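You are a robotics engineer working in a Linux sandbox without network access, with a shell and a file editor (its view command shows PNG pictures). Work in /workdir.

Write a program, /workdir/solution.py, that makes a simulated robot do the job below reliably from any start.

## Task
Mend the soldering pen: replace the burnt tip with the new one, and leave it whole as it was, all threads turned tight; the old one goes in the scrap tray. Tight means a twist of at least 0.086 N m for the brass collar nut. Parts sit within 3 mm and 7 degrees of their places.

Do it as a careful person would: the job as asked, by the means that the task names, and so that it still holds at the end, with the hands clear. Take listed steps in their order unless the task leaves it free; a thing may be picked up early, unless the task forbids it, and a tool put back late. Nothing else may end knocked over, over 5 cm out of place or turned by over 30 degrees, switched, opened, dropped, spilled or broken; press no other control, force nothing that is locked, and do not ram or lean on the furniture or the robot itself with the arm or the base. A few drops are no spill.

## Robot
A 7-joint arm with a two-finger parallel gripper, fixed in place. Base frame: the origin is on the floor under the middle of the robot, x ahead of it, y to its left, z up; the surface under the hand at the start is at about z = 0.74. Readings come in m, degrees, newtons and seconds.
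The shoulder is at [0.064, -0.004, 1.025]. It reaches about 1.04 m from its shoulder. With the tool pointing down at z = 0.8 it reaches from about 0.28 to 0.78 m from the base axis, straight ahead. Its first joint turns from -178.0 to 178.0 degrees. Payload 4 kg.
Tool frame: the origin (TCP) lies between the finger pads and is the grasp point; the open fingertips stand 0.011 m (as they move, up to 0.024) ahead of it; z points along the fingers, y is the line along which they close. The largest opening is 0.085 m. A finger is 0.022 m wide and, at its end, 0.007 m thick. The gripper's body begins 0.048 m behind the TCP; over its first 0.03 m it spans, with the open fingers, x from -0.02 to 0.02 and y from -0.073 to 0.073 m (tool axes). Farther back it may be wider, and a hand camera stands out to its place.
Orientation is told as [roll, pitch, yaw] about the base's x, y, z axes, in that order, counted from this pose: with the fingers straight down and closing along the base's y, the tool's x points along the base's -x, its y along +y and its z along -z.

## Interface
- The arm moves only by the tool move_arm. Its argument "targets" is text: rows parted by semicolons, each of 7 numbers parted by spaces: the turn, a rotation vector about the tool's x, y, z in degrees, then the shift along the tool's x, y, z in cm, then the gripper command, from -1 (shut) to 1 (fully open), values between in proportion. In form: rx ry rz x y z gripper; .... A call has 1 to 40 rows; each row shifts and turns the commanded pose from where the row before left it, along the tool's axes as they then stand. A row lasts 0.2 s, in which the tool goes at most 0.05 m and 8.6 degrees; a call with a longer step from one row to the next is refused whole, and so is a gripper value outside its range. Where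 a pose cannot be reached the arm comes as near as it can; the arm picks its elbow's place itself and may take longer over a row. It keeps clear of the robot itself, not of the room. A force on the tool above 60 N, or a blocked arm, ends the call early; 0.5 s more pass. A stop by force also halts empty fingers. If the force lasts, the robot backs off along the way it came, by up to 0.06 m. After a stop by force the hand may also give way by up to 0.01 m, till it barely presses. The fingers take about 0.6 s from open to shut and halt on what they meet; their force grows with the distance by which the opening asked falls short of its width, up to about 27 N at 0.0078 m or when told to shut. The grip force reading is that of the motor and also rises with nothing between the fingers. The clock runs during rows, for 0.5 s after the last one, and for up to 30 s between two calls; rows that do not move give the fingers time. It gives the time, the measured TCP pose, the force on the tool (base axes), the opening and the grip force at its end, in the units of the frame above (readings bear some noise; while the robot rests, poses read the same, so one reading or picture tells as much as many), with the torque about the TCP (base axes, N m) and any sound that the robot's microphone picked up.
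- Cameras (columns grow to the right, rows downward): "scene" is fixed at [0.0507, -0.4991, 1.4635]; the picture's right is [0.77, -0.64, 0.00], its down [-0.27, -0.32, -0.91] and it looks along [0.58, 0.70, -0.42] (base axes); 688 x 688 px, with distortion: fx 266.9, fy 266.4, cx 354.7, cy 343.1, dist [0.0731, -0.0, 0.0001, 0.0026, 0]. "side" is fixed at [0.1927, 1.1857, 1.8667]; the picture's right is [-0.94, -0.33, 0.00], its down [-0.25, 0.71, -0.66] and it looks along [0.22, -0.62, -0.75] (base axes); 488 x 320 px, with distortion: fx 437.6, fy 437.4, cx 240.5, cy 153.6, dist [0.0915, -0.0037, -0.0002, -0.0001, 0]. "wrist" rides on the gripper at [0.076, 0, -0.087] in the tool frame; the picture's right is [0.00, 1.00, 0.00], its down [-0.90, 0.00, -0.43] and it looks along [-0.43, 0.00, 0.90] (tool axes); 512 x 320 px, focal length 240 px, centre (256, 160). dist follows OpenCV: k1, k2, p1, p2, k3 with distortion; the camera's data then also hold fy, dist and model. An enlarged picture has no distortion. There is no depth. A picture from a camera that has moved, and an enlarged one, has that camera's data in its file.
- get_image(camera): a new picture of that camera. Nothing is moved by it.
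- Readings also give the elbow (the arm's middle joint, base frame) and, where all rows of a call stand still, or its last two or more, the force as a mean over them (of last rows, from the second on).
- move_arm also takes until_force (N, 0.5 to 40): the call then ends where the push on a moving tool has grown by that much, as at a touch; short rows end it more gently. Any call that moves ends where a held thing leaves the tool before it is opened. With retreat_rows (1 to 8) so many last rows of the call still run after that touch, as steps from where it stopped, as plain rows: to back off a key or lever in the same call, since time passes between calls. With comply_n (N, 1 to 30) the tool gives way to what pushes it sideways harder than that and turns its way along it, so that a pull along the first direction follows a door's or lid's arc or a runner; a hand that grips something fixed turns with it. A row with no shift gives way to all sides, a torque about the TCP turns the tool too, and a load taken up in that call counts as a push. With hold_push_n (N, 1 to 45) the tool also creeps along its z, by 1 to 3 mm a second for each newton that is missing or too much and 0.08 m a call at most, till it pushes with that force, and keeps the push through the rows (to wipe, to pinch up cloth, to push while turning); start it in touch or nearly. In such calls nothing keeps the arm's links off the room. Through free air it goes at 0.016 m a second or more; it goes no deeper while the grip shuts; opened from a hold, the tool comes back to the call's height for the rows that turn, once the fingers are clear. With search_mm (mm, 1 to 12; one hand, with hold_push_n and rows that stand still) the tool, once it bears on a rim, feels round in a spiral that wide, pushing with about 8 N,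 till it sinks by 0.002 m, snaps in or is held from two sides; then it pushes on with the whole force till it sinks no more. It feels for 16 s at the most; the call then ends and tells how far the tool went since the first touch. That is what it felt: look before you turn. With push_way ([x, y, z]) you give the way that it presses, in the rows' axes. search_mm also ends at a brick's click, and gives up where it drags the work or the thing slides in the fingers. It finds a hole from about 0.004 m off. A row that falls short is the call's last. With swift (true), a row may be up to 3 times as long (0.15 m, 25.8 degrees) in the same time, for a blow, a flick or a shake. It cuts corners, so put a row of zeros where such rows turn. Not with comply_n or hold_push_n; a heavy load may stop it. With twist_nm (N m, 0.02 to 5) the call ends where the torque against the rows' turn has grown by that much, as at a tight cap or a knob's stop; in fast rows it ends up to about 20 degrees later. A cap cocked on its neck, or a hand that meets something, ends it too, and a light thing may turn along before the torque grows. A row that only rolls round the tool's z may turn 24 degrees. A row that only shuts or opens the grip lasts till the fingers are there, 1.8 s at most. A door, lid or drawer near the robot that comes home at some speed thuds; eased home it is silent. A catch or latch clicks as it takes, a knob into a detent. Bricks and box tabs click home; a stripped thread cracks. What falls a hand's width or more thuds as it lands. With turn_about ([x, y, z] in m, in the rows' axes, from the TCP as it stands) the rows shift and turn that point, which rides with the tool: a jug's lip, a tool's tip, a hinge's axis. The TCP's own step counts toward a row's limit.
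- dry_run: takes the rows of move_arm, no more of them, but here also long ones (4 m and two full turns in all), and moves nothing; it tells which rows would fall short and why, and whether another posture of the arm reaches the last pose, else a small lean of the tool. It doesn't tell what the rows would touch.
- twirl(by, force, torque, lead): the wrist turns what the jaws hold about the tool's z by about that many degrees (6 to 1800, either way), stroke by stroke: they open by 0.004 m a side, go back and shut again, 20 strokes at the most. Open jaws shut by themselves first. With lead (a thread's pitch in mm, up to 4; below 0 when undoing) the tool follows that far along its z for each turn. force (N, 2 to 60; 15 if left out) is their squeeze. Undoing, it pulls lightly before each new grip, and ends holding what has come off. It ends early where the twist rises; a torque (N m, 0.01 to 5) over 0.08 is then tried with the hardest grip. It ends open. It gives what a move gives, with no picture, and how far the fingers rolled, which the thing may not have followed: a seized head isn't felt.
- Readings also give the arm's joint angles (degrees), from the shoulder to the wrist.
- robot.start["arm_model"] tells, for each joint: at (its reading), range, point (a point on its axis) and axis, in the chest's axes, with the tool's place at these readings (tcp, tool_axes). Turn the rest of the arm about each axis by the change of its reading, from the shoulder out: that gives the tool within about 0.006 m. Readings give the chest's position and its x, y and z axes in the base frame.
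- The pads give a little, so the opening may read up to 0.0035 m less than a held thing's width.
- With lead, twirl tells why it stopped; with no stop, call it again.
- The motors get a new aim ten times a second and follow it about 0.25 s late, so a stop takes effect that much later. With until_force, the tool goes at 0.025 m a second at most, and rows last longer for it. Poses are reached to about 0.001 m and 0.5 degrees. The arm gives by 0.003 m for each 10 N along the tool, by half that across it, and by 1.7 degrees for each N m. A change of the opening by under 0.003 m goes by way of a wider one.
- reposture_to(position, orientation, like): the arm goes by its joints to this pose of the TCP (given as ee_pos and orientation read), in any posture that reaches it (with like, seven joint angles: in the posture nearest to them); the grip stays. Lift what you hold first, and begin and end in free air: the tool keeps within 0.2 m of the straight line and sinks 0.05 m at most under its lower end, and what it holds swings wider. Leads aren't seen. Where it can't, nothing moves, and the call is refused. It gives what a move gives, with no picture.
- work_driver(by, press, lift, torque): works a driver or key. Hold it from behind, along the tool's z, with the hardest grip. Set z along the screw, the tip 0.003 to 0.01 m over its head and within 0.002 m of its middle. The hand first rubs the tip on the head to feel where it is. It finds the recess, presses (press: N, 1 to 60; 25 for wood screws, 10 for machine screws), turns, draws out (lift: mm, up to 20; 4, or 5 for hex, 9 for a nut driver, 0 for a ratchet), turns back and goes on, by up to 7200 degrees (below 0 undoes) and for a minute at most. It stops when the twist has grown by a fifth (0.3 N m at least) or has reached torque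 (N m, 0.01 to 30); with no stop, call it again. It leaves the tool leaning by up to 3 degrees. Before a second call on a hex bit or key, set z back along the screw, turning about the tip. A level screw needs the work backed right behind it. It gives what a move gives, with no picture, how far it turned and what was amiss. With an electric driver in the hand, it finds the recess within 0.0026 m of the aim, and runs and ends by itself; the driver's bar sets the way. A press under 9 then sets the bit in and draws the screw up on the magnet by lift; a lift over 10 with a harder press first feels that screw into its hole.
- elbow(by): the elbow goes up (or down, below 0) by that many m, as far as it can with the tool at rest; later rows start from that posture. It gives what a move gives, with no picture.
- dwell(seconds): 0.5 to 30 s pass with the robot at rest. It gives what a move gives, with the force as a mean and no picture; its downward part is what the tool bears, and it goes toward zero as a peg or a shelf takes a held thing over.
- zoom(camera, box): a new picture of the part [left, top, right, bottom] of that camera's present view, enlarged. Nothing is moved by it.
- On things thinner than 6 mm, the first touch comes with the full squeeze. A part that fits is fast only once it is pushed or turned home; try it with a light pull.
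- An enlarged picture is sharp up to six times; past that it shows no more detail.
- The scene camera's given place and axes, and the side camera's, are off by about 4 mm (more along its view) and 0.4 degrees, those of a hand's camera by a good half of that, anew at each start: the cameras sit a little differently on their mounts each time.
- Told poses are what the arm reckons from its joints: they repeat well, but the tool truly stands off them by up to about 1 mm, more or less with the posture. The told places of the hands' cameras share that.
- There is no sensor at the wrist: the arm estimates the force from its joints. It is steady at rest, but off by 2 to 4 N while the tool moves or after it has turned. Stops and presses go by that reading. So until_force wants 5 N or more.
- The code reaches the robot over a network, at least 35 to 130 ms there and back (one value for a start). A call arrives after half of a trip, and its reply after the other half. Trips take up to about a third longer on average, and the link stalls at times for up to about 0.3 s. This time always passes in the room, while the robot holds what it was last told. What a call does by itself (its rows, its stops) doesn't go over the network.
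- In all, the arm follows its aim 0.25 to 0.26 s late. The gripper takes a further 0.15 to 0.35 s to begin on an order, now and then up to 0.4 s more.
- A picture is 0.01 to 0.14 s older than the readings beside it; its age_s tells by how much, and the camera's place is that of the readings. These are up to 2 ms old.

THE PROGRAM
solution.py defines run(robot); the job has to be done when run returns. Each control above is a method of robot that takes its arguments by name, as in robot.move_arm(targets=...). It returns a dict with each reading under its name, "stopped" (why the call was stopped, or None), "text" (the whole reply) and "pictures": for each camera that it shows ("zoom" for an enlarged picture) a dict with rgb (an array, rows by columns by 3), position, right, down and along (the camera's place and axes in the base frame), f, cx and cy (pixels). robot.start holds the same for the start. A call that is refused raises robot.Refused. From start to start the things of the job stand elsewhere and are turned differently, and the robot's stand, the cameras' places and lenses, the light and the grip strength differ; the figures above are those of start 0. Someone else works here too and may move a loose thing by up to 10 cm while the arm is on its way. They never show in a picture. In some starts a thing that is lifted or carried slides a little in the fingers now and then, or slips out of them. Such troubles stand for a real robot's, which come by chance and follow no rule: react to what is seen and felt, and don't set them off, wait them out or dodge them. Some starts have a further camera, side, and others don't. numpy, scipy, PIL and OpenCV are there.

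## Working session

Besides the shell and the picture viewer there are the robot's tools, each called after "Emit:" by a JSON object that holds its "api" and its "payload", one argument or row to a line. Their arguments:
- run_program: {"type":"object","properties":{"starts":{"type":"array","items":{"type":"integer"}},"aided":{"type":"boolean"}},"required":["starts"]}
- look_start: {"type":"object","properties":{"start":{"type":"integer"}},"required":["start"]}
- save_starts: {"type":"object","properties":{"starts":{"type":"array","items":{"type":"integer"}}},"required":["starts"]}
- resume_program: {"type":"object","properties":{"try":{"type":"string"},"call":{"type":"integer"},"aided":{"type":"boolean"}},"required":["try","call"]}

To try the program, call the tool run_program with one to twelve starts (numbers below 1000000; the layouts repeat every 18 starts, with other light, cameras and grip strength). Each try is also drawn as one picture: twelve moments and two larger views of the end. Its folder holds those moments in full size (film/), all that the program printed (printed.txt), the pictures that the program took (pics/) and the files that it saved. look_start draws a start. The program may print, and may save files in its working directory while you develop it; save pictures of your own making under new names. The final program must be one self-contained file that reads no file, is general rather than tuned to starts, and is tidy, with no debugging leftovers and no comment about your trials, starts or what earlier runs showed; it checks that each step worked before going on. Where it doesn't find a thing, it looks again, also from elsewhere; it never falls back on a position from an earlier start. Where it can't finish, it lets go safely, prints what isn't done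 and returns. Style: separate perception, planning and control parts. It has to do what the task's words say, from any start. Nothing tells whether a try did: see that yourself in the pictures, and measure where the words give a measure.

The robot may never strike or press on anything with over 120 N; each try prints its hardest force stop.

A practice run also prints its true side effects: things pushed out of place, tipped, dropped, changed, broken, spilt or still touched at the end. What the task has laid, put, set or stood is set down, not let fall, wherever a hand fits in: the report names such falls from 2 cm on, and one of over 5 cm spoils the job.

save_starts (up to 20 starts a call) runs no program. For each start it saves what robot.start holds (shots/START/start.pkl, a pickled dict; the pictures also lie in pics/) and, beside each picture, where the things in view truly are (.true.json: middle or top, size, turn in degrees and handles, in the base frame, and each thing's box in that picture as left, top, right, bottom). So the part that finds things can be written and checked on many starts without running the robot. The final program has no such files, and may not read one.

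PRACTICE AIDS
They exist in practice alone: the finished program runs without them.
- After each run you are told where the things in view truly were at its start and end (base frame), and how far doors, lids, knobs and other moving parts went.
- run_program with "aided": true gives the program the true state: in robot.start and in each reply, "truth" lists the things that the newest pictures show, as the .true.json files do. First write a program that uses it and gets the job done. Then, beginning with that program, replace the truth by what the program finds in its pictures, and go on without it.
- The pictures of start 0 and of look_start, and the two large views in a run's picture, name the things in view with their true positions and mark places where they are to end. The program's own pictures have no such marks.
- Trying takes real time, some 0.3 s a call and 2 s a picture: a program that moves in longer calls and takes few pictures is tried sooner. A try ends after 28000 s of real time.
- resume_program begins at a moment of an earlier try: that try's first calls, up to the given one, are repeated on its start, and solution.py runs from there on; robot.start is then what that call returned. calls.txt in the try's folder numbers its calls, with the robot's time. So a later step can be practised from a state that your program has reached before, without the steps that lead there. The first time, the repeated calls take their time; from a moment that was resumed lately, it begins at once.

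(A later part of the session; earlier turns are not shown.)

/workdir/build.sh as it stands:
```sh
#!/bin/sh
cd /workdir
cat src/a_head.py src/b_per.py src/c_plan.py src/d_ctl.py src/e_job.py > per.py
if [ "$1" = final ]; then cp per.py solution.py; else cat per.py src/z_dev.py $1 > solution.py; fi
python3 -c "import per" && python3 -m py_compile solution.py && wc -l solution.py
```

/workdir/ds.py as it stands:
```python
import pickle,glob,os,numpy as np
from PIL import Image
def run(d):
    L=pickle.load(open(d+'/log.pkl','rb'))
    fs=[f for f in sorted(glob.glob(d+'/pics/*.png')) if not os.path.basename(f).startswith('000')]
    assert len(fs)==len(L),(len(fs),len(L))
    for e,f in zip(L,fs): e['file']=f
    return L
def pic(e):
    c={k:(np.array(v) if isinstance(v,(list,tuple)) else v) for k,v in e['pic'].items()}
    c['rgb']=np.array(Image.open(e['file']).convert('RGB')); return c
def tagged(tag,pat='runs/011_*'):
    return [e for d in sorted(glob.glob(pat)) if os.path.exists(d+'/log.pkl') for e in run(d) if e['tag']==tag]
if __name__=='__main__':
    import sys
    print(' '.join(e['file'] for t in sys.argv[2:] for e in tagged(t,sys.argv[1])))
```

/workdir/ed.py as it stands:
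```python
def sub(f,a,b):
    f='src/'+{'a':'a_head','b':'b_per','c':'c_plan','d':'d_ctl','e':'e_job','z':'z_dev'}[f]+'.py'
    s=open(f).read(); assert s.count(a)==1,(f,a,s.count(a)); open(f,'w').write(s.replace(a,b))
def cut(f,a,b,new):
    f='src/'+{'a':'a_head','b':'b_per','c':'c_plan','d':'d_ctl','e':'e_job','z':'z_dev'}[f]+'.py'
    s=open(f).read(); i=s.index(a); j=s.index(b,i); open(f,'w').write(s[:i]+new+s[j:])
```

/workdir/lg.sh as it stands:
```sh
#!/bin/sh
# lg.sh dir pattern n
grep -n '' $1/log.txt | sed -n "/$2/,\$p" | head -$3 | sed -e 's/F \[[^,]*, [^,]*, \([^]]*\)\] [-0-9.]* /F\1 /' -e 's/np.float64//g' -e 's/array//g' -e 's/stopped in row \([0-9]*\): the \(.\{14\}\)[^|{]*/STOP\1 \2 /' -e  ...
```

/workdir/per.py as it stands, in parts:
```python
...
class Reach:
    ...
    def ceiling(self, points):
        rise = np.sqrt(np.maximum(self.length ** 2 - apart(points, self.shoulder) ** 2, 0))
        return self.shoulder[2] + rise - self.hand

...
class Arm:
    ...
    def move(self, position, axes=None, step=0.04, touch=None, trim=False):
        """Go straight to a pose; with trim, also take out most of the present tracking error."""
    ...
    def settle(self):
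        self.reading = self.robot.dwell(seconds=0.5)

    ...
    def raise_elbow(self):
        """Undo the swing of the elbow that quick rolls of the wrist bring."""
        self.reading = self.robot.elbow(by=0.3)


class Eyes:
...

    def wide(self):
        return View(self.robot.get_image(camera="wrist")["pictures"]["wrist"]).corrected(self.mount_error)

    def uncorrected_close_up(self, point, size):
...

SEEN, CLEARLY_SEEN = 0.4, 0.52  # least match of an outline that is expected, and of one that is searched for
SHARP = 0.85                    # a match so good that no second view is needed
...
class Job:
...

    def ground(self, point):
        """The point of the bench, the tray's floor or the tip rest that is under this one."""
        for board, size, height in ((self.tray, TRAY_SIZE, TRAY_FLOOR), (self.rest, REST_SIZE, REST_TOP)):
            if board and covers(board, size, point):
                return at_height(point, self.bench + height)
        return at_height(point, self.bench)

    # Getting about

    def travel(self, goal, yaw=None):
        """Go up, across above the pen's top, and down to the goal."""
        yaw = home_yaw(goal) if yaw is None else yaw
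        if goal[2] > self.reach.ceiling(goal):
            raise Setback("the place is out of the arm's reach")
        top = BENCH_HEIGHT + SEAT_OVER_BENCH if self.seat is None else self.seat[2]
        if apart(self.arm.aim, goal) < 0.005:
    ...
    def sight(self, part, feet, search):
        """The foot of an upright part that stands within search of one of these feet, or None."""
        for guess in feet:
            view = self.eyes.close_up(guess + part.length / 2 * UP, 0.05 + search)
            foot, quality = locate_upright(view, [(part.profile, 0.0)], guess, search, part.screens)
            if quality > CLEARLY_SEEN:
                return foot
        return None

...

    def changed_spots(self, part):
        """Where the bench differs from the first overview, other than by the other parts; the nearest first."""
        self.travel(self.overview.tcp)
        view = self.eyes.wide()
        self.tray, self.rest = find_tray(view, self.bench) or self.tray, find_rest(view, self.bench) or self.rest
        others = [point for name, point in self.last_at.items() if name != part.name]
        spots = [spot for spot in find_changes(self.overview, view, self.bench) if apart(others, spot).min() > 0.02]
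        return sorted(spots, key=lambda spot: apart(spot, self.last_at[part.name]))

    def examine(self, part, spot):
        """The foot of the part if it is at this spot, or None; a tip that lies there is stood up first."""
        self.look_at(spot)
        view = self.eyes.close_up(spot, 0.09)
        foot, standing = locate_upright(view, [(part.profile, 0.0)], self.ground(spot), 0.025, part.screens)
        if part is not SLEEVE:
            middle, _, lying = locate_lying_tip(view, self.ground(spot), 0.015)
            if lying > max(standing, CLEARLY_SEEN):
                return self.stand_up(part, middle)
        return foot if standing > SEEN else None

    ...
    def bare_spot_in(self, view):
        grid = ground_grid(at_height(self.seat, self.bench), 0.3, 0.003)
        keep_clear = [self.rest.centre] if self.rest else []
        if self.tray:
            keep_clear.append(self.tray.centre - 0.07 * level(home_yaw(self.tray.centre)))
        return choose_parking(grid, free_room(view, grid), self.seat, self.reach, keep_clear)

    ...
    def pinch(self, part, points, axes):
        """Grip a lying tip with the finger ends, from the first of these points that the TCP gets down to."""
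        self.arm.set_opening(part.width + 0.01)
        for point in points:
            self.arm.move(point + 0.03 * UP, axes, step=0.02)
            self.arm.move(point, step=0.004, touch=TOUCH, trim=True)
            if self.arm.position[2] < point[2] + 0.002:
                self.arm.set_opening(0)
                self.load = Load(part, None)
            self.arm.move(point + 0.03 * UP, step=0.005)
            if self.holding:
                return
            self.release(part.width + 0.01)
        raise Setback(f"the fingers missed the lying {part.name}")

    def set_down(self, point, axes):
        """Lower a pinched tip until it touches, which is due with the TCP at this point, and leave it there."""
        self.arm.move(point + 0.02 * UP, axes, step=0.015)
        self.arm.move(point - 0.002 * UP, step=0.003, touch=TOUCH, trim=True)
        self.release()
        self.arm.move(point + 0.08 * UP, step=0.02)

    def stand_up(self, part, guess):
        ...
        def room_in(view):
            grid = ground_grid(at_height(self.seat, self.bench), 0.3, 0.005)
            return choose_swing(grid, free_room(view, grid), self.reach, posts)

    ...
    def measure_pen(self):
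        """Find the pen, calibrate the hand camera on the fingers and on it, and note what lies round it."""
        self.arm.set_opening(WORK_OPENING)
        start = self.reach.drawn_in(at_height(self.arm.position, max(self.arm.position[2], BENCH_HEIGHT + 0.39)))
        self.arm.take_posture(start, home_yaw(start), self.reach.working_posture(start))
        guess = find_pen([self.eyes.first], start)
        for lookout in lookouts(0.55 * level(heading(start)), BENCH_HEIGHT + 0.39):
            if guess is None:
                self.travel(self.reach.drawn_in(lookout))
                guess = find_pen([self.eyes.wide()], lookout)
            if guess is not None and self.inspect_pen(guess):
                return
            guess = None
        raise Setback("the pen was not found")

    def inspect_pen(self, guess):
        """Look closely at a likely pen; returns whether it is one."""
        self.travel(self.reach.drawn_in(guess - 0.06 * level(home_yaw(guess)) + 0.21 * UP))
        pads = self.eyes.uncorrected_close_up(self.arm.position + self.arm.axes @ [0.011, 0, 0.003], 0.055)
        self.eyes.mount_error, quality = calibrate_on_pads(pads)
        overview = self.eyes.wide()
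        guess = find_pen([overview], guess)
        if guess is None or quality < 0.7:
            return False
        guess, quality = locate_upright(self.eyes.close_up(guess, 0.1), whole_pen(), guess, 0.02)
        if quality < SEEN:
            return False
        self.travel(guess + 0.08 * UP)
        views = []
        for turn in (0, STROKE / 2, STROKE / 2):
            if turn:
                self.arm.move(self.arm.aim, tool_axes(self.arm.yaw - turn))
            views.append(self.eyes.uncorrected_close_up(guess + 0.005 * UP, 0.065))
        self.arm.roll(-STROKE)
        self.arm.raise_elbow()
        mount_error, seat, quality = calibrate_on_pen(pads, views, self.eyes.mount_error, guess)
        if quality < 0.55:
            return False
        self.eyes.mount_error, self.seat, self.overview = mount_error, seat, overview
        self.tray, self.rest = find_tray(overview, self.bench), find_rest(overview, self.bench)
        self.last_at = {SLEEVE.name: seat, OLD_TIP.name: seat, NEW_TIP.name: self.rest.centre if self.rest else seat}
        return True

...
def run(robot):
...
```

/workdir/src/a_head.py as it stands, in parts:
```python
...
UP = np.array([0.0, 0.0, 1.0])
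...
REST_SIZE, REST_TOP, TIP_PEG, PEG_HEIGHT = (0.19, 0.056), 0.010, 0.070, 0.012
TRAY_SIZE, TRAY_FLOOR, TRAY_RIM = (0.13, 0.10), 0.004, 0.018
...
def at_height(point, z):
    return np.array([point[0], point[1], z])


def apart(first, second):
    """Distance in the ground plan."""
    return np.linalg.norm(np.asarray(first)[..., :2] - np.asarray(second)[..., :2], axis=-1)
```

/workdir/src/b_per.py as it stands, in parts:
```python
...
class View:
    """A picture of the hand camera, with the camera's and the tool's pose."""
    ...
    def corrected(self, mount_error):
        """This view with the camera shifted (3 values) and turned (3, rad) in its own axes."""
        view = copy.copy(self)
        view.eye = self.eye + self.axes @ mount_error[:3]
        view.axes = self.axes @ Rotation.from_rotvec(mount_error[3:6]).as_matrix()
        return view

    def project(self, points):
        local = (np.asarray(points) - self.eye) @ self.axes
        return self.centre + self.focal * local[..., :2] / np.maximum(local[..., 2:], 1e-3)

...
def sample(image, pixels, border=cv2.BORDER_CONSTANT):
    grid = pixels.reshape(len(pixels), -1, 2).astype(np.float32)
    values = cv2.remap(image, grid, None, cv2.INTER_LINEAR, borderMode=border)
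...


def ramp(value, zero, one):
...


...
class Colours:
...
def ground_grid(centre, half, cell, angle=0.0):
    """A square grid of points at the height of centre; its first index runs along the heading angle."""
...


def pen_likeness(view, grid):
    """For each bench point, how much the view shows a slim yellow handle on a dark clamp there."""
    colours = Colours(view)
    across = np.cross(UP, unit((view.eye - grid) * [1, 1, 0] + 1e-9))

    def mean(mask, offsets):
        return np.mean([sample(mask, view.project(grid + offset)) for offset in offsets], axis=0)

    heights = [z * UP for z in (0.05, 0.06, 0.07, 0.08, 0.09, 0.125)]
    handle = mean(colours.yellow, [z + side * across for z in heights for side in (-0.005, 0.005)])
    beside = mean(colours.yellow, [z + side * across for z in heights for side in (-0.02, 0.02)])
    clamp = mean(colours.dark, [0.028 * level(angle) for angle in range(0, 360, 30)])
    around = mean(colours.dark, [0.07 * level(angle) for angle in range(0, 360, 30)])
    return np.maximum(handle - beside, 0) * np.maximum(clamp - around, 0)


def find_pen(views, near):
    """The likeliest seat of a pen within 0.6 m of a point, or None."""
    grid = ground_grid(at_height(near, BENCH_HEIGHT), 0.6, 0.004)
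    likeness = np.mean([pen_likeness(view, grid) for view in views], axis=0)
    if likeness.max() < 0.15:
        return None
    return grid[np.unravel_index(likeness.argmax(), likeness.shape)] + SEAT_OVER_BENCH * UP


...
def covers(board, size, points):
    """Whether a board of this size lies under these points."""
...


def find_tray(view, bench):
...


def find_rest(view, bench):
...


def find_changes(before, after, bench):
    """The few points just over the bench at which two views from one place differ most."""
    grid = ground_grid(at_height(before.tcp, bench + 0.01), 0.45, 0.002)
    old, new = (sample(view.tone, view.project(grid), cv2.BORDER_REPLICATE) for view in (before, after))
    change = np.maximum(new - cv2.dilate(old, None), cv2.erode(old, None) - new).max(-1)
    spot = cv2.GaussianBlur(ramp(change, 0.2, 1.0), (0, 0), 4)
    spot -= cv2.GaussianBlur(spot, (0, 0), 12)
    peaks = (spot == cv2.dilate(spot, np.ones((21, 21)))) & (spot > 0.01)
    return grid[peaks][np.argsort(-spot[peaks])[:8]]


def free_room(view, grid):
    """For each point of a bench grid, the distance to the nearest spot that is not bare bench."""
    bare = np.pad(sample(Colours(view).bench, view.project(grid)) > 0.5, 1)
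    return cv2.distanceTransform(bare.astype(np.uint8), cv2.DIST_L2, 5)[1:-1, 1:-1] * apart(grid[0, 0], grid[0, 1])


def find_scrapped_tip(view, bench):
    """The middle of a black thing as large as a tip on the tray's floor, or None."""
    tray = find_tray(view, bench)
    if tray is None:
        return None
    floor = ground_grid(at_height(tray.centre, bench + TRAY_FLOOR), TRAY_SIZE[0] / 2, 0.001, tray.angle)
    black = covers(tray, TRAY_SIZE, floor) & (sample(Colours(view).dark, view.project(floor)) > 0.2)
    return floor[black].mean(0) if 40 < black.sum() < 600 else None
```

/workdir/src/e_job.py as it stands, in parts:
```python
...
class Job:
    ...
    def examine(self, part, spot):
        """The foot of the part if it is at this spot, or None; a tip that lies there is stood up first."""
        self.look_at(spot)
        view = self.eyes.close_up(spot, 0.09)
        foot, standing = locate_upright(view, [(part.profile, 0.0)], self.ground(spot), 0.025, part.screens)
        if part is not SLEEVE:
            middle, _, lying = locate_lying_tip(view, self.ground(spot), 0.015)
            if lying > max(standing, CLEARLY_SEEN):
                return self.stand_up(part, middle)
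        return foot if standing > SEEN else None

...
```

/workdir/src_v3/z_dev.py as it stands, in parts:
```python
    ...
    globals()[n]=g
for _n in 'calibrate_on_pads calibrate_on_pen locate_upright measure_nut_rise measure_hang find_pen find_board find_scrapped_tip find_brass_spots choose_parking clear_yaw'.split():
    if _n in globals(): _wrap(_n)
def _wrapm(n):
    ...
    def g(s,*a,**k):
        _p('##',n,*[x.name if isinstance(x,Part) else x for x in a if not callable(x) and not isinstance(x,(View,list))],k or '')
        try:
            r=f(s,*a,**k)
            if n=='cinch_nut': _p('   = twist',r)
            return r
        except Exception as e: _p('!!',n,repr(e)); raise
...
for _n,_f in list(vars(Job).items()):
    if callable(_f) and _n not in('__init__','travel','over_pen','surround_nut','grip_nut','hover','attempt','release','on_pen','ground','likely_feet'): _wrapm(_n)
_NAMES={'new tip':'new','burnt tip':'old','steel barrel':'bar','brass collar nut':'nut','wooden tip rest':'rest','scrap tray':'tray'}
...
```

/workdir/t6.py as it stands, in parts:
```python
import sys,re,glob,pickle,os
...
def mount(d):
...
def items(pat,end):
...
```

Emit:
{"api": "run_program", "payload": {
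  "starts": [42,43,45,49],
  "aided": true
}}

```text
start 42: the program ran to its end; ended at 453 s after 244 calls; force stops 0; side effects: none; picture: runs/028_start42/film.png
truly, at the start (base frame, m): new tip middle [0.465, 0.458, 0.772], turned -71.0 degrees; steel barrel middle [0.6, 0.4, 0.902], turned -90.0 degrees; brass collar nut middle [0.6, 0.4, 0.875], turned -90.0 degrees; burnt tip middle [0.6, 0.4, 0.922], turned -90.0 degrees; scrap top [0.582, 0.227, 0.744], turned -71.0 degrees; yellow patch plug middle [0.435, 0.074, 0.746], turned 0.0 degrees; blue patch plug middle [0.482, 0.084, 0.746], turned 0.0 degrees; red patch plug middle [0.576, 0.087, 0.746], turned 0.0 degrees
truly, at the end (base frame, m): new tip middle [0.473, 0.225, 0.762], turned 25.0 degrees; steel barrel middle [0.6, 0.4, 0.902], turned -90.0 degrees; brass collar nut middle [0.6, 0.4, 0.875], turned -90.0 degrees; scrap top [0.582, 0.227, 0.744], turned -71.0 degrees; scrap tray middle [0.582, 0.227, 0.749], turned -71.0 degrees; blue patch plug middle [0.482, 0.084, 0.746], turned 0.0 degrees; yellow patch plug middle [0.435, 0.074, 0.746], turned 0.0 degrees; red patch plug middle [0.576, 0.087, 0.746], turned 0.0 degrees; wooden tip rest middle [0.531, 0.48, 0.751], turned -71.0 degrees; white patch plug middle [0.529, -0.066, 0.744], turned 0.0 degrees; blue patch lead middle [0.482, -0.085, 0.743]; black patch plug middle [0.623, -0.063, 0.746], turned 0.0 degrees; red patch lead middle [0.576, -0.085, 0.743]; yellow patch lead middle [0.435, -0.16, 0.742]; tip leaflet middle [0.856, 0.376, 0.873], turned -96.0 degrees
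call 50 ([0.396, 0.536, 0.744], -85.0, 90) -> ([0.429, 0.294, 0.762], 48.0, 0) [0.4305 0.293  0.7401] 105 s
call 120 ([0.484, 0.262, 0.744], -127.0, 90) -> ([0.452, 0.256, 0.762], 88.0, 0) [0.4531 0.255  0.7401] 108 s
call 192 ([0.414, 0.282, 0.744], 119.0, 90) -> ([0.473, 0.225, 0.762], 25.0, 0) [0.4741 0.2236 0.7401] 111 s
end t 452.8 calls 244

start 43: the program crashed; ended at 67 s after 43 calls; force stops 0; side effects: none; picture: runs/028_start43/film.png
truly, at the start (base frame, m): new tip middle [0.452, 0.327, 0.772], turned -87.0 degrees; steel barrel middle [0.55, 0.25, 0.902], turned -90.0 degrees; brass collar nut middle [0.55, 0.25, 0.875], turned -90.0 degrees; scrap top [0.535, 0.078, 0.744], turned -97.0 degrees
truly, at the end (base frame, m): new tip middle [0.452, 0.327, 0.772], turned -87.0 degrees; steel barrel middle [0.55, 0.25, 0.902], turned -90.0 degrees; brass collar nut middle [0.55, 0.25, 0.875], turned -90.0 degrees; burnt tip middle [0.55, 0.25, 0.922], turned -90.0 degrees; scrap top [0.535, 0.078, 0.744], turned -97.0 degrees; wooden tip rest middle [0.522, 0.331, 0.751], turned -87.0 degrees; tip leaflet middle [0.766, 0.213, 0.873], turned -86.0 degrees; scrap tray middle [0.535, 0.078, 0.749], turned -97.0 degrees
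Traceback (most recent call last):
  File "solution.py", line 1318, in run
    try: _run(spy); print('end t',spy.last['t'],'calls',spy.n)
         ~~~~^^^^^
  File "solution.py", line 1325, in _run
    part=NEW_TIP; place=job.locate(part)
                        ~~~~~~~~~~^^^^^^
  File "solution.py", line 1287, in g
    r=f(s,*a,**k)
  File "solution.py", line 839, in locate
    for foot in self.sightings(part):
                ~~~~~~~~~~~~~~^^^^^^
  File "solution.py", line 816, in sightings
    yield self.examine(part, spot)
          ~~~~~~~~~~~~^^^^^^^^^^^^
  File "solution.py", line 1287, in g
    r=f(s,*a,**k)
  File "solution.py", line 805, in examine
    return self.stand_up(part, middle)
           ~~~~~~~~~~~~~^^^^^^^^^^^^^^
  File "solution.py", line 1287, in g
    r=f(s,*a,**k)
  File "solution.py", line 1032, in stand_up
    seen = self.sight_lying(guess)
  File "solution.py", line 1287, in g
    r=f(s,*a,**k)
  File "solution.py", line 992, in sight_lying
    self.travel(guess + 0.1 * UP, clear_yaw(guess, [self.seat]))
    ~~~~~~~~~~~^^^^^^^^^^^^^^^^^^^^^^^^^^^^^^^^^^^^^^^^^^^^^^^^^
  File "solution.py", line 739, in travel
    raise Setback("the place is out of the arm's reach")
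<run_path>.Setback: the place is out of the arm's reach

start 45: the program ran to its end; ended at 197 s after 114 calls; force stops 0; side effects: none; picture: runs/028_start45/film.png
truly, at the start (base frame, m): new tip middle [0.312, 0.514, 0.772], turned -77.0 degrees; steel barrel middle [0.4, 0.4, 0.902], turned -90.0 degrees; brass collar nut middle [0.4, 0.4, 0.875], turned -90.0 degrees; burnt tip middle [0.4, 0.4, 0.922], turned -90.0 degrees; scrap top [0.287, 0.291, 0.744], turned -77.0 degrees; red patch plug middle [0.376, 0.087, 0.746], turned 0.0 degrees; scrap tray middle [0.287, 0.291, 0.749], turned -77.0 degrees; blue patch plug middle [0.282, 0.084, 0.746], turned 0.0 degrees; tip leaflet middle [0.667, 0.38, 0.873], turned -83.0 degrees; yellow patch plug middle [0.235, 0.074, 0.746], turned 0.0 degrees; black patch plug middle [0.423, -0.063, 0.746], turned 0.0 degrees
truly, at the end (base frame, m): new tip middle [0.362, 0.207, 0.762], turned -121.0 degrees; steel barrel middle [0.4, 0.4, 0.902], turned -90.0 degrees; brass collar nut middle [0.4, 0.4, 0.875], turned -90.0 degrees; burnt tip middle [0.4, 0.4, 0.922], turned -90.0 degrees; scrap top [0.287, 0.291, 0.744], turned -77.0 degrees; scrap tray middle [0.287, 0.291, 0.749], turned -77.0 degrees; wooden tip rest middle [0.381, 0.531, 0.751], turned -77.0 degrees; tip leaflet middle [0.667, 0.38, 0.873], turned -83.0 degrees
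call 50 ([0.321, 0.526, 0.754], -97.0, 90) -> FAIL the place is out of the arm's reach ([0.362, 0.207, 0.762], -121.0, 0)
end t 197.4 calls 114

start 49: the program ran to its end; ended at 118 s after 81 calls; force stops 0; side effects: none; picture: runs/028_start49/film.png
truly, at the start (base frame, m): new tip middle [0.326, 0.449, 0.772], turned -97.0 degrees; steel barrel middle [0.45, 0.3, 0.902], turned -90.0 degrees; brass collar nut middle [0.45, 0.3, 0.875], turned -90.0 degrees; burnt tip middle [0.45, 0.3, 0.922], turned -90.0 degrees; scrap top [0.352, 0.212, 0.744], turned -78.0 degrees; blue patch plug middle [0.332, -0.016, 0.746], turned 0.0 degrees; red patch plug middle [0.426, -0.013, 0.746], turned 0.0 degrees; scrap tray middle [0.352, 0.212, 0.749], turned -78.0 degrees; yellow patch plug middle [0.285, -0.026, 0.746], turned 0.0 degrees
truly, at the end (base frame, m): new tip middle [0.335, 0.438, 0.754], turned 86.0 degrees; steel barrel middle [0.45, 0.3, 0.902], turned -90.0 degrees; brass collar nut middle [0.45, 0.3, 0.875], turned -90.0 degrees; scrap top [0.352, 0.212, 0.744], turned -78.0 degrees; tip leaflet middle [0.763, 0.248, 0.873], turned -103.0 degrees; red patch plug middle [0.426, -0.013, 0.746], turned 0.0 degrees; scrap tray middle [0.352, 0.212, 0.749], turned -78.0 degrees; blue patch plug middle [0.332, -0.016, 0.746], turned 0.0 degrees; black patch plug middle [0.473, -0.163, 0.746], turned 0.0 degrees; red patch lead middle [0.426, -0.185, 0.743]; yellow patch plug middle [0.285, -0.026, 0.746], turned 0.0 degrees; white patch plug middle [0.379, -0.166, 0.744], turned 0.0 degrees; wooden tip rest middle [0.395, 0.44, 0.751], turned -97.0 degrees; wiring chart middle [0.799, -0.26, 0.873], turned -90.0 degrees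; blue patch lead middle [0.332, -0.185, 0.743]
call 50 ([0.335, 0.438, 0.754], 86.0, 90) -> FAIL the fingers missed the lying new tip ([0.335, 0.438, 0.754], 86.0, 90)
end t 118.2 calls 81
```

```bash
cd /workdir && sed -i "s/find_brass_spots choose_parking clear_yaw/find_changes choose_parking choose_swing locate_lying_tip/" src/z_dev.py; ./lg.sh runs/028_start43 '## locate' 24 170 | grep -v dwel; echo; ./lg.sh runs/028_start45 '## swing_up' 34 190 | grep -v 'dwel\|^[0-9]*: \['; echo; ./lg.sh runs/028_start49 '## shift_ly' 24 190| grep -v 'dwel\|^[0-9]*: \['
```

```text
29:## locate new tip 
30:## sightings new tip 
31:## look_at [0.5198 0.3313 0.7501] 
32:20 move 30.9 [0.4506, 0.3381, 1.0007] [0.2, -0.2, -1.0] F2.2 w 0.0335 0.0 [-23, 12, 129] 
33:21 get_image 
34: > find_board Board(centre=([0.5209, 0.3306, 0.7501]), angle=3, score=(0.9357725294455395))
35:## sight new tip 0.025 
37:23 zoom [201, 82, 292, 138] 
38: > locate_upright (([0.452 , 0.3265, 0.7501]), (0.482879069573979))
40:25 zoom [211, 171, 297, 225] 
41: > locate_upright (([0.5821, 0.3132, 0.7501]), (0.1596622800469322))
43:27 zoom [208, 130, 294, 184] 
44: > locate_upright (([0.5224, 0.3083, 0.7501]), (0.2511115942888456))
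45:## changed_spots new tip 
46:28 move 37.3 [0.5021, 0.2633, 1.1121] [0.1, -0.2, -9.9] F0.7 w 0.0335 0.1 [-19, 9, 133] 
47:29 get_image 
48: > find_board Board(centre=([0.5335, 0.0812, 0.7581]), angle=173, score=(0.9501805684133376))
49: > find_board Board(centre=([0.5215, 0.3298, 0.7501]), angle=3, score=(0.929740375606261))
50:## examine new tip [0.3178 0.129 0.7501] 
51:## look_at [0.3178 0.129 0.7501] 
52:30 move 40.3 [0.3449, 0.2212, 1.0005] [-0.1, -0.1, -5.2] F0.9 w 0.0335 0.0 [-24, 5, 131] 

150:## swing_upright new tip [0.3626 0.207 0.7398] 136.11558595485616 
151:85 move 135.7 [0.3414, 0.2288, 0.8623] [0.3, 0.1, 135.8] F4.5 w 0.034 0.0 [5, -3, -80] 
152:## pinch new tip [[ 0.4134 -0.6932 0.5904]
155:86 move 136.9 [0.3412, 0.2287, 0.8624] [0.3, 0.1, 135.8] F3.8 w 0.018 0.0 [5, -3, -80] 
156:87 move 138.9 [0.3408, 0.2281, 0.7924] [-0.1, 55.1, 135.9] F11.5 w 0.018 0.1 [41, 18, -132] 
157:88 move 141.1 [0.3407, 0.2289, 0.7623] [0.1, 55.1, 136.1] F0.5 w 0.018 0.1 [40, 17, -134] 6 
158:89 move 142.2 [0.3407, 0.229, 0.7623] [0.1, 55.1, 136.1] F0.0 w 0.0077 26.9 [40, 17, -134] | new ([0.347, 0.222, 0.744], -134.0, 90)
159:90 move 144.0 [0.34, 0.2289, 0.7923] [0.1, 55.1, 136.1] F-2.7 w 0.0077 26.4 [41, 18, -132] | new ([0.346, 0.222, 0.774], -134.0, 90)
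160:## set_down [0.376 0.1942 0.7703] [[ 0.5904 -0.6932 -0.4134]
163:91 move 147.0 [0.3761, 0.1953, 0.7906] [0.4, -34.7, 135.8] F-12.6 w 0.0077 26.8 [-23, -15, -45] | new ([0.362, 0.208, 0.782], -121.0, 1)
164:92 move 149.6 [0.3758, 0.1941, 0.7712] [0.3, -35.1, 135.8] F-0.4 w 0.0077 26.9 [-22, -15, -44] 6 STOP8 force on the t | new ([0.362, 0.207, 0.763], -121.0, 0)
165:93 move 150.9 [0.3758, 0.1941, 0.7712] [0.3, -35.1, 135.8] F-0.5 w 0.034 0.1 [-22, -15, -44] | new ([0.362, 0.207, 0.762], -121.0, 0)
166:94 move 152.3 [0.3752, 0.194, 0.8508] [0.2, -35.0, 135.8] F-0.2 w 0.034 0.1 [-24, -16, -47] 
167:## close_in new tip [0.3626 0.207 0.7398] 
168: > clear_yaw -8.280175769920817
169:95 move 161.0 [0.3614, 0.2076, 0.8394] [0.3, 0.0, -8.4] F1.0 w 0.034 0.2 [-46, 36, 102] 
170:## sight new tip 0.012 
172:97 zoom [185, 117, 319, 200] 
173: > locate_upright (([0.3614, 0.2076, 0.7398]), (0.601413015164373))
174:98 move 164.0 [0.3603, 0.2079, 0.8198] [0.3, 0.0, -8.4] F0.2 w 0.034 0.1 [-44, 39, 99] 
175:## sight new tip 0.002 
177:100 zoom [189, 132, 314, 210] 
178: > locate_upright (([0.3612, 0.2074, 0.7398]), (0.510411476852703))
179:## examine new tip [0.1977 0.2999 0.7498] 
180:## look_at [0.1977 0.2999 0.7498] 
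181:101 move 169.3 [0.148, 0.3489, 0.9996] [-0.1, -0.1, 28.7] F-0.4 w 0.034 0.0 [-68, 23, 108] 
183:103 zoom [157, 87, 258, 150] 

126:## shift_lying new tip [0.614 0.1036 0.7398] 71.63285746198872 [0.2849 0.3099 0.7398] 138.68619027196286 
127:70 move 104.9 [0.6164, 0.1144, 1.0199] [-0.3, -0.1, 71.5] F1.4 w 0.0336 0.0 [53, -33, -99] 
128:71 move 106.9 [0.6173, 0.1139, 0.8147] [-0.2, -0.1, 71.6] F-0.1 w 0.0336 0.1 [47, -41, -91] 
129:## pinch new tip [[-0.3151 -0.9491 0. ]
132:72 move 108.0 [0.6171, 0.1139, 0.8144] [-0.2, -0.1, 71.6] F0.5 w 0.0177 0.1 [47, -41, -91] 
133:73 move 108.8 [0.6172, 0.1146, 0.7945] [-0.2, -0.1, 71.7] F3.3 w 0.0177 0.0 [46, -42, -90] 
134:74 move 109.9 [0.6173, 0.1143, 0.7922] [-0.2, -0.1, 71.6] F-0.7 w 0.0177 0.0 [46, -42, -90] 6 STOP3 force on the t 
135:75 move 110.6 [0.6176, 0.115, 0.7936] [-0.2, 0.0, 71.6] F-1.0 w 0.0177 0.0 [46, -42, -90] 
136:76 move 111.4 [0.6137, 0.1017, 0.7937] [0.3, -0.1, 71.6] F-1.0 w 0.0177 0.0 [45, -42, -89] 
137:77 move 113.0 [0.6137, 0.1021, 0.7821] [0.3, 0.0, 71.6] F-0.8 w 0.0177 0.0 [45, -43, -88] 6 STOP5 force on the t 
138:78 move 114.1 [0.6131, 0.1015, 0.793] [0.3, -0.1, 71.6] F-2.4 w 0.0177 0.0 [45, -42, -89] 
139:79 move 115.1 [0.6226, 0.128, 0.7936] [-0.3, 0.1, 71.6] F-1.5 w 0.0177 0.0 [45, -42, -93] 
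140:80 move 116.9 [0.6214, 0.1284, 0.7771] [-0.2, 0.0, 71.6] F0.2 w 0.0177 0.1 [44, -43, -92] 6 STOP6 force on the t 
141:81 move 118.2 [0.6224, 0.1283, 0.7936] [-0.3, 0.0, 71.6] F-0.3 w 0.0177 0.1 [45, -42, -93] 
142:!! pinch Setback('the fingers missed the lying new tip')
143:!! shift_lying Setback('the fingers missed the lying new tip')
144:!! stand_up Setback('the fingers missed the lying new tip')
145:!! examine Setback('the fingers missed the lying new tip')
146:!! locate Setback('the fingers missed the lying new tip')
```

```bash
cd /workdir && ./build.sh x_up.py && cat > t11.py <<'E'
from t6 import *
def pairs(pat):
    for d in sorted(glob.glob(pat)):
        me,seat=mount(d); L=ds.run(d)
        t=open(d+'/log.txt').read()
        m0=np.array([float(x) for x in re.findall(r'calibrate_on_pads \(\(\[(.*?)\]',t)[-1].split(',')])
        b=[e for e in L if e['tag'].endswith('inspect_pen') and 'wrist' in e['file']][-1]
        for e in L:
            if e['tag'].endswith('changed_spots'): yield e,View(ds.pic(b)).corrected(m0 if OLD else me),View(ds.pic(e)).corrected(me),seat
OLD=False
if __name__=='__main__':
    ims=[]
    for OLD in (True,False):
      for e,b,a,seat in list(pairs('runs/028_*'))[2:]:
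        grid = ground_grid(at_height(b.tcp, 0.75), 0.45, 0.002)
        old, new = (sample(view.tone, view.project(grid), cv2.BORDER_REPLICATE) for view in (b, a))
        change = np.maximum(new - cv2.dilate(old, None), cv2.erode(old, None) - new).max(-1)
        r=ramp(change,0.2,1.0)[...,None]
        ims.append((new**2*0.6*(1-r)+r*[255,0,255]).clip(0,255).astype(np.uint8))
    n=len(ims)//2
    from PIL import Image
    Image.fromarray(np.vstack([np.hstack(ims[:n]),np.hstack(ims[n:])])).save('m.png')
E
python3 t11.py; grep -h -A3 '## sight new tip' runs/02[3456]_*/log.txt | grep 'sight\|locate_up' | paste - - | sed 's/## sight new tip \([0-9.]*\).*(\(0\.[0-9][0-9]\)[0-9]*))/\1 \2/' | sort | awk '{a[$1]=a[$1]" "substr($2,3)} END{for(k in a) print k":"a[k]}'
```

```text
1346 solution.py
0.025: 05 05 06 06 06 07 07 07 15 16 17 17 17 17 17 17 17 18 18 18 18 18 18 18 18 18 18 18 19 19 19 19 19 19 19 19 19 19 19 19 20 20 20 20 20 20 21 21 21 21 21 21 22 22 22 22 22 25 25 26 26 26 27 27 28 29 30 31 31 32 34 35 36 36 36 41 42 43 44 45 49 49 50 54 56 56 56 56 57 57 57 57 58 58 58 58 58 59 59 59 60 60 60 60 60 61 61 61 61 61 61 62 62 62 62 62 63 63 64 64 64 65 65 66 66 66 67 68 72 73 76 79 79 87
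##: ght ght ght ght ght ght ght ght
0.002: 64 66 66 66 67 67 67 67 67 68 68 68 69 69 69 69 69 69 70 70 70 70 71 71 71 71 71 71 72 72 72 72 72 72 72 73 73 73 73 74 74 74 74 74 75 76 76
0.012: 23 24 24 25 62 63 64 64 64 65 65 65 65 65 67 67 67 68 68 69 69 69 69 70 70 70 70 71 71 71 71 71 72 73 73 73 73 73 73 73 73 74 74 74 75 75 75 75 76 77 77
0.003: 14 56 57 58 60 60 60 63 64 65 65 65 66 66 67 67 67 67 68 69 69 69 71 72 72 72 72 73 74 74 74 79 80 80
```

View /workdir/m.png

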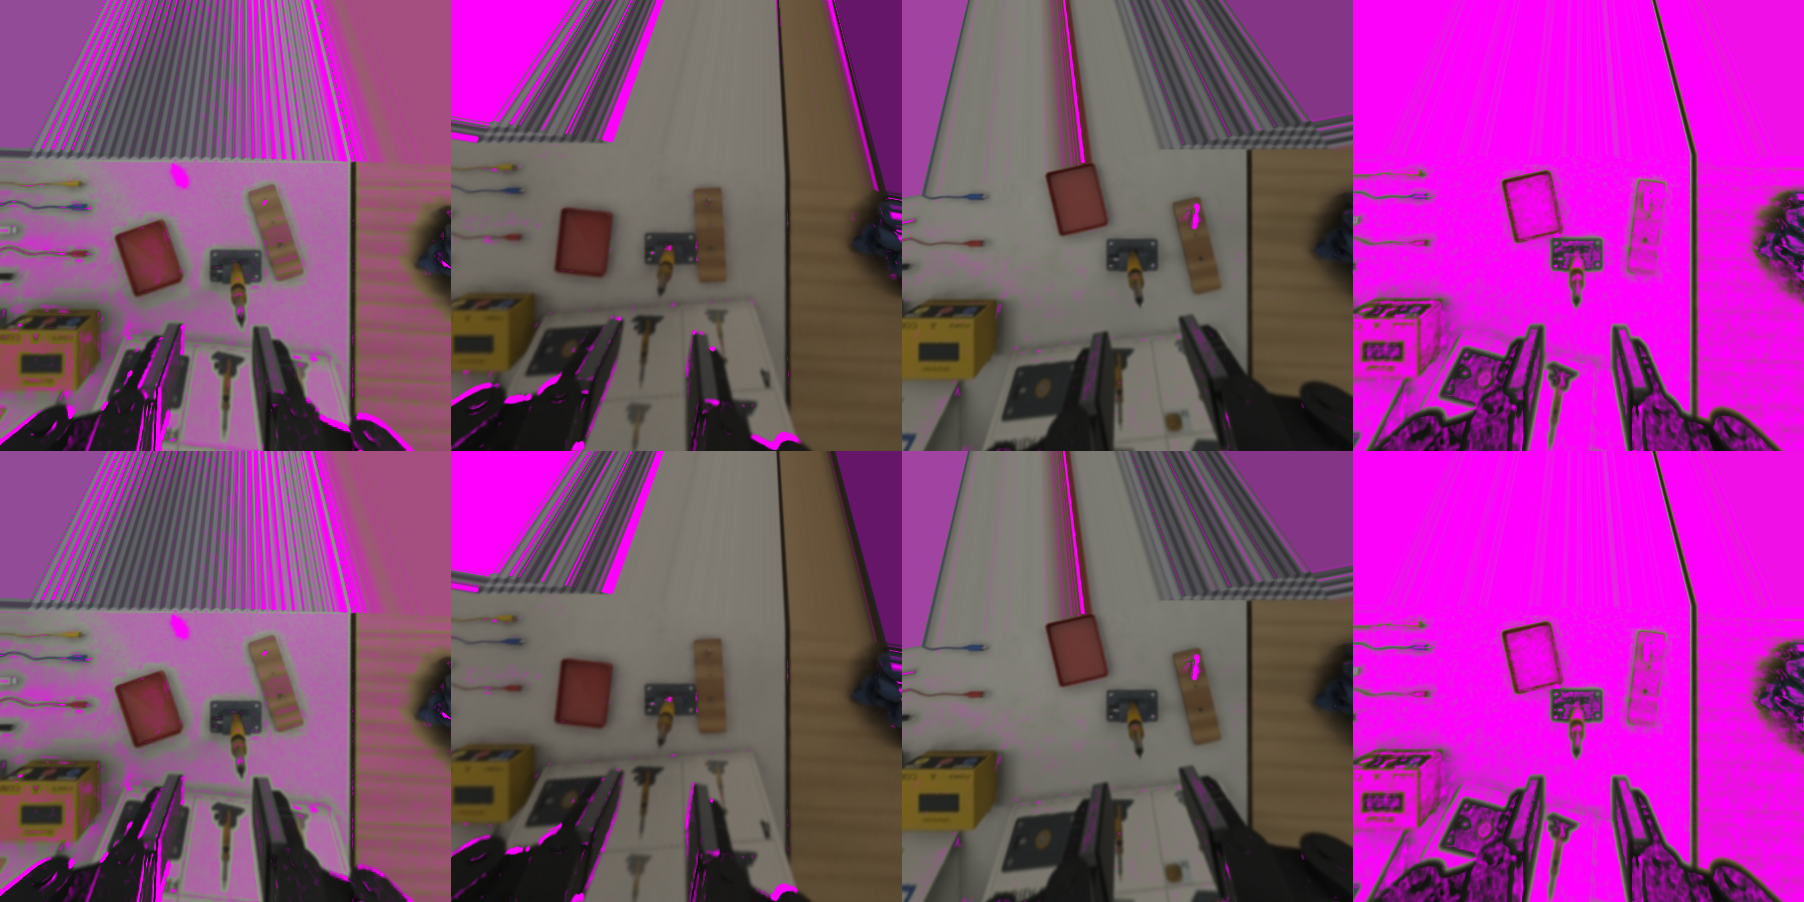

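```bash
cd /workdir && python3 - <<'E'
from ed import sub, cut
cut('b','def find_changes','def free_room','')
sub('b','def find_scrapped_tip','''def find_changes(before, after, grid, clear):
    """The few points of a bench grid, among its clear ones, at which two views from one place differ most."""
    old, new = (sample(view.tone, view.project(grid), cv2.BORDER_REPLICATE) for view in (before, after))
    new *= np.median(before.tone / after.tone, axis=(0, 1))
    change = np.maximum(new - cv2.dilate(old, None), cv2.erode(old, None) - new).max(-1)
    spot = cv2.GaussianBlur(ramp(change, 0.2, 1.0) * clear, (0, 0), 4)
    spot -= cv2.GaussianBlur(spot, (0, 0), 12)
    peaks = (spot == cv2.dilate(spot, np.ones((21, 21)))) & (spot > 0.025)
    return grid[peaks][np.argsort(-spot[peaks])[:8]]


def find_scrapped_tip''')
cut('e','    def changed_spots','    def examine','''    def changed_spots(self, part):
        """Where something other than the other parts has come to lie since the overview; the nearest first."""
        self.travel(self.overview.tcp)
        view = self.eyes.wide()
        self.tray, self.rest = find_tray(view, self.bench) or self.tray, find_rest(view, self.bench) or self.rest
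        grid = self.bench_grid(0.002)
        clear = (free_room(self.overview, grid) > 0.006) | (self.ground(grid)[..., 2] > self.bench)
        spots = find_changes(self.overview, view, grid, clear & (self.reach.ceiling(grid) > self.seat[2]))
        others = [point for name, point in self.last_at.items() if name != part.name]
        return sorted((spot for spot in spots if apart(others, spot).min() > 0.025),
                      key=lambda spot: apart(spot, self.last_at[part.name]))

''')
cut('e','    def ground(self','    # Getting about','''    def ground(self, points):
        """The points of the bench, the tray's floor or the tip rest that are under these."""
        height = self.bench
        for board, size, top in ((self.tray, TRAY_SIZE, TRAY_FLOOR), (self.rest, REST_SIZE, REST_TOP)):
            if board:
                height = np.where(covers(board, size, points), self.bench + top, height)
        return points * [1, 1, 0] + np.multiply.outer(height, UP)

    def bench_grid(self, cell):
        return ground_grid(at_height(self.seat, self.bench), 0.3, cell)

''')
sub('e','ground_grid(at_height(self.seat, self.bench), 0.3, 0.003)','self.bench_grid(0.003)')
sub('e','ground_grid(at_height(self.seat, self.bench), 0.3, 0.005)','self.bench_grid(0.005)')
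sub('d','''    def wide(self):
        return View(self.robot.get_image(camera="wrist")["pictures"]["wrist"]).corrected(self.mount_error)
''','''    def uncorrected_wide(self):
        return View(self.robot.get_image(camera="wrist")["pictures"]["wrist"])

    def wide(self):
        return self.uncorrected_wide().corrected(self.mount_error)
''')
sub('e','''        overview = self.eyes.wide()
        guess = find_pen([overview], guess)''','''        overview = self.eyes.uncorrected_wide()
        guess = find_pen(overview.corrected(self.eyes.mount_error), guess)''')
sub('e','''= mount_error, seat, overview
        self.tray, self.rest = find_tray(overview, self.bench), find_rest(overview, self.bench)''','''= mount_error, seat, overview.corrected(mount_error)
        self.tray, self.rest = find_tray(self.overview, self.bench), find_rest(self.overview, self.bench)''')
sub('e','find_pen([self.eyes.first], start)','find_pen(self.eyes.first, start)')
sub('e','find_pen([self.eyes.wide()], lookout)','find_pen(self.eyes.wide(), lookout)')
sub('b','def find_pen(views, near):','def find_pen(view, near):')
sub('b','np.mean([pen_likeness(view, grid) for view in views], axis=0)','pen_likeness(view, grid)')
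sub('e','SEEN, CLEARLY_SEEN = 0.4, 0.52','SEEN, CLEARLY_SEEN = 0.4, 0.47')
sub('e','''            self.arm.move(point + 0.03 * UP, axes, step=0.02)
''','''            self.arm.move(point + 0.03 * UP, axes, step=0.02)
            self.arm.settle()
''')
sub('e','''        self.arm.move(point + 0.02 * UP, axes, step=0.015)
''','''        self.arm.move(point + 0.02 * UP, axes, step=0.015)
        self.arm.settle()
''')
sub('e','''        self.travel(self.overview.tcp)
        view = self.eyes.wide()''','''        self.travel(self.overview.tcp)
        self.arm.raise_elbow()
        view = self.eyes.wide()''')
sub('e','''swung)
        return foot''','''swung)
        self.travel(foot + 0.12 * UP)
        self.arm.raise_elbow()
        return foot''')
sub('z',"'ground',","'ground','bench_grid','sightings','look_at',")
sub('z',"not isinstance(x,(View,list))]","not isinstance(x,(View,list)) and np.shape(x if isinstance(x,np.ndarray) else 0)!=(3,3)]")
E
./build.sh x_up.py; cat > t12.py <<'E'
from t11 import *
import types
for e,b,a,seat in pairs(sys.argv[1]):
    j=Job.__new__(Job); j.seat=seat; j.tray=find_tray(a,j.bench); j.rest=find_rest(a,j.bench)
    grid=j.bench_grid(0.002); clear=(free_room(b,grid)>0.006)|(j.ground(grid)[...,2]>j.bench)
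    c=find_changes(b,a,grid,clear&(apart(grid,[0.06,0])<0.73))
    print(e['file'][5:17],e['T']['new'],[round(apart(p,e['T']['new'][0])*1e3) for p in c])
E
python3 t12.py 'runs/028*'
```

```text
1361 solution.py
028_start42/ ([0.396, 0.536, 0.744], -85.0, 90) [13, 112]
028_start42/ ([0.484, 0.262, 0.744], -127.0, 90) [5, 195]
028_start42/ ([0.414, 0.282, 0.744], 119.0, 90) [10, 185, 345]
028_start43/ ([0.452, 0.327, 0.772], -87.0, 0) [344]
028_start45/ ([0.321, 0.526, 0.754], -97.0, 90) [12]
028_start49/ ([0.335, 0.438, 0.754], 86.0, 90) [9, 100, 72, 113]
```

```bash
cd /workdir && sed -i 's/locate_lying_tip(view, self.ground(spot), 0.015)/locate_lying_tip(view, self.ground(spot), 0.02)/' src/e_job.py && ./build.sh x_up.py
```

```text
1361 solution.py
```

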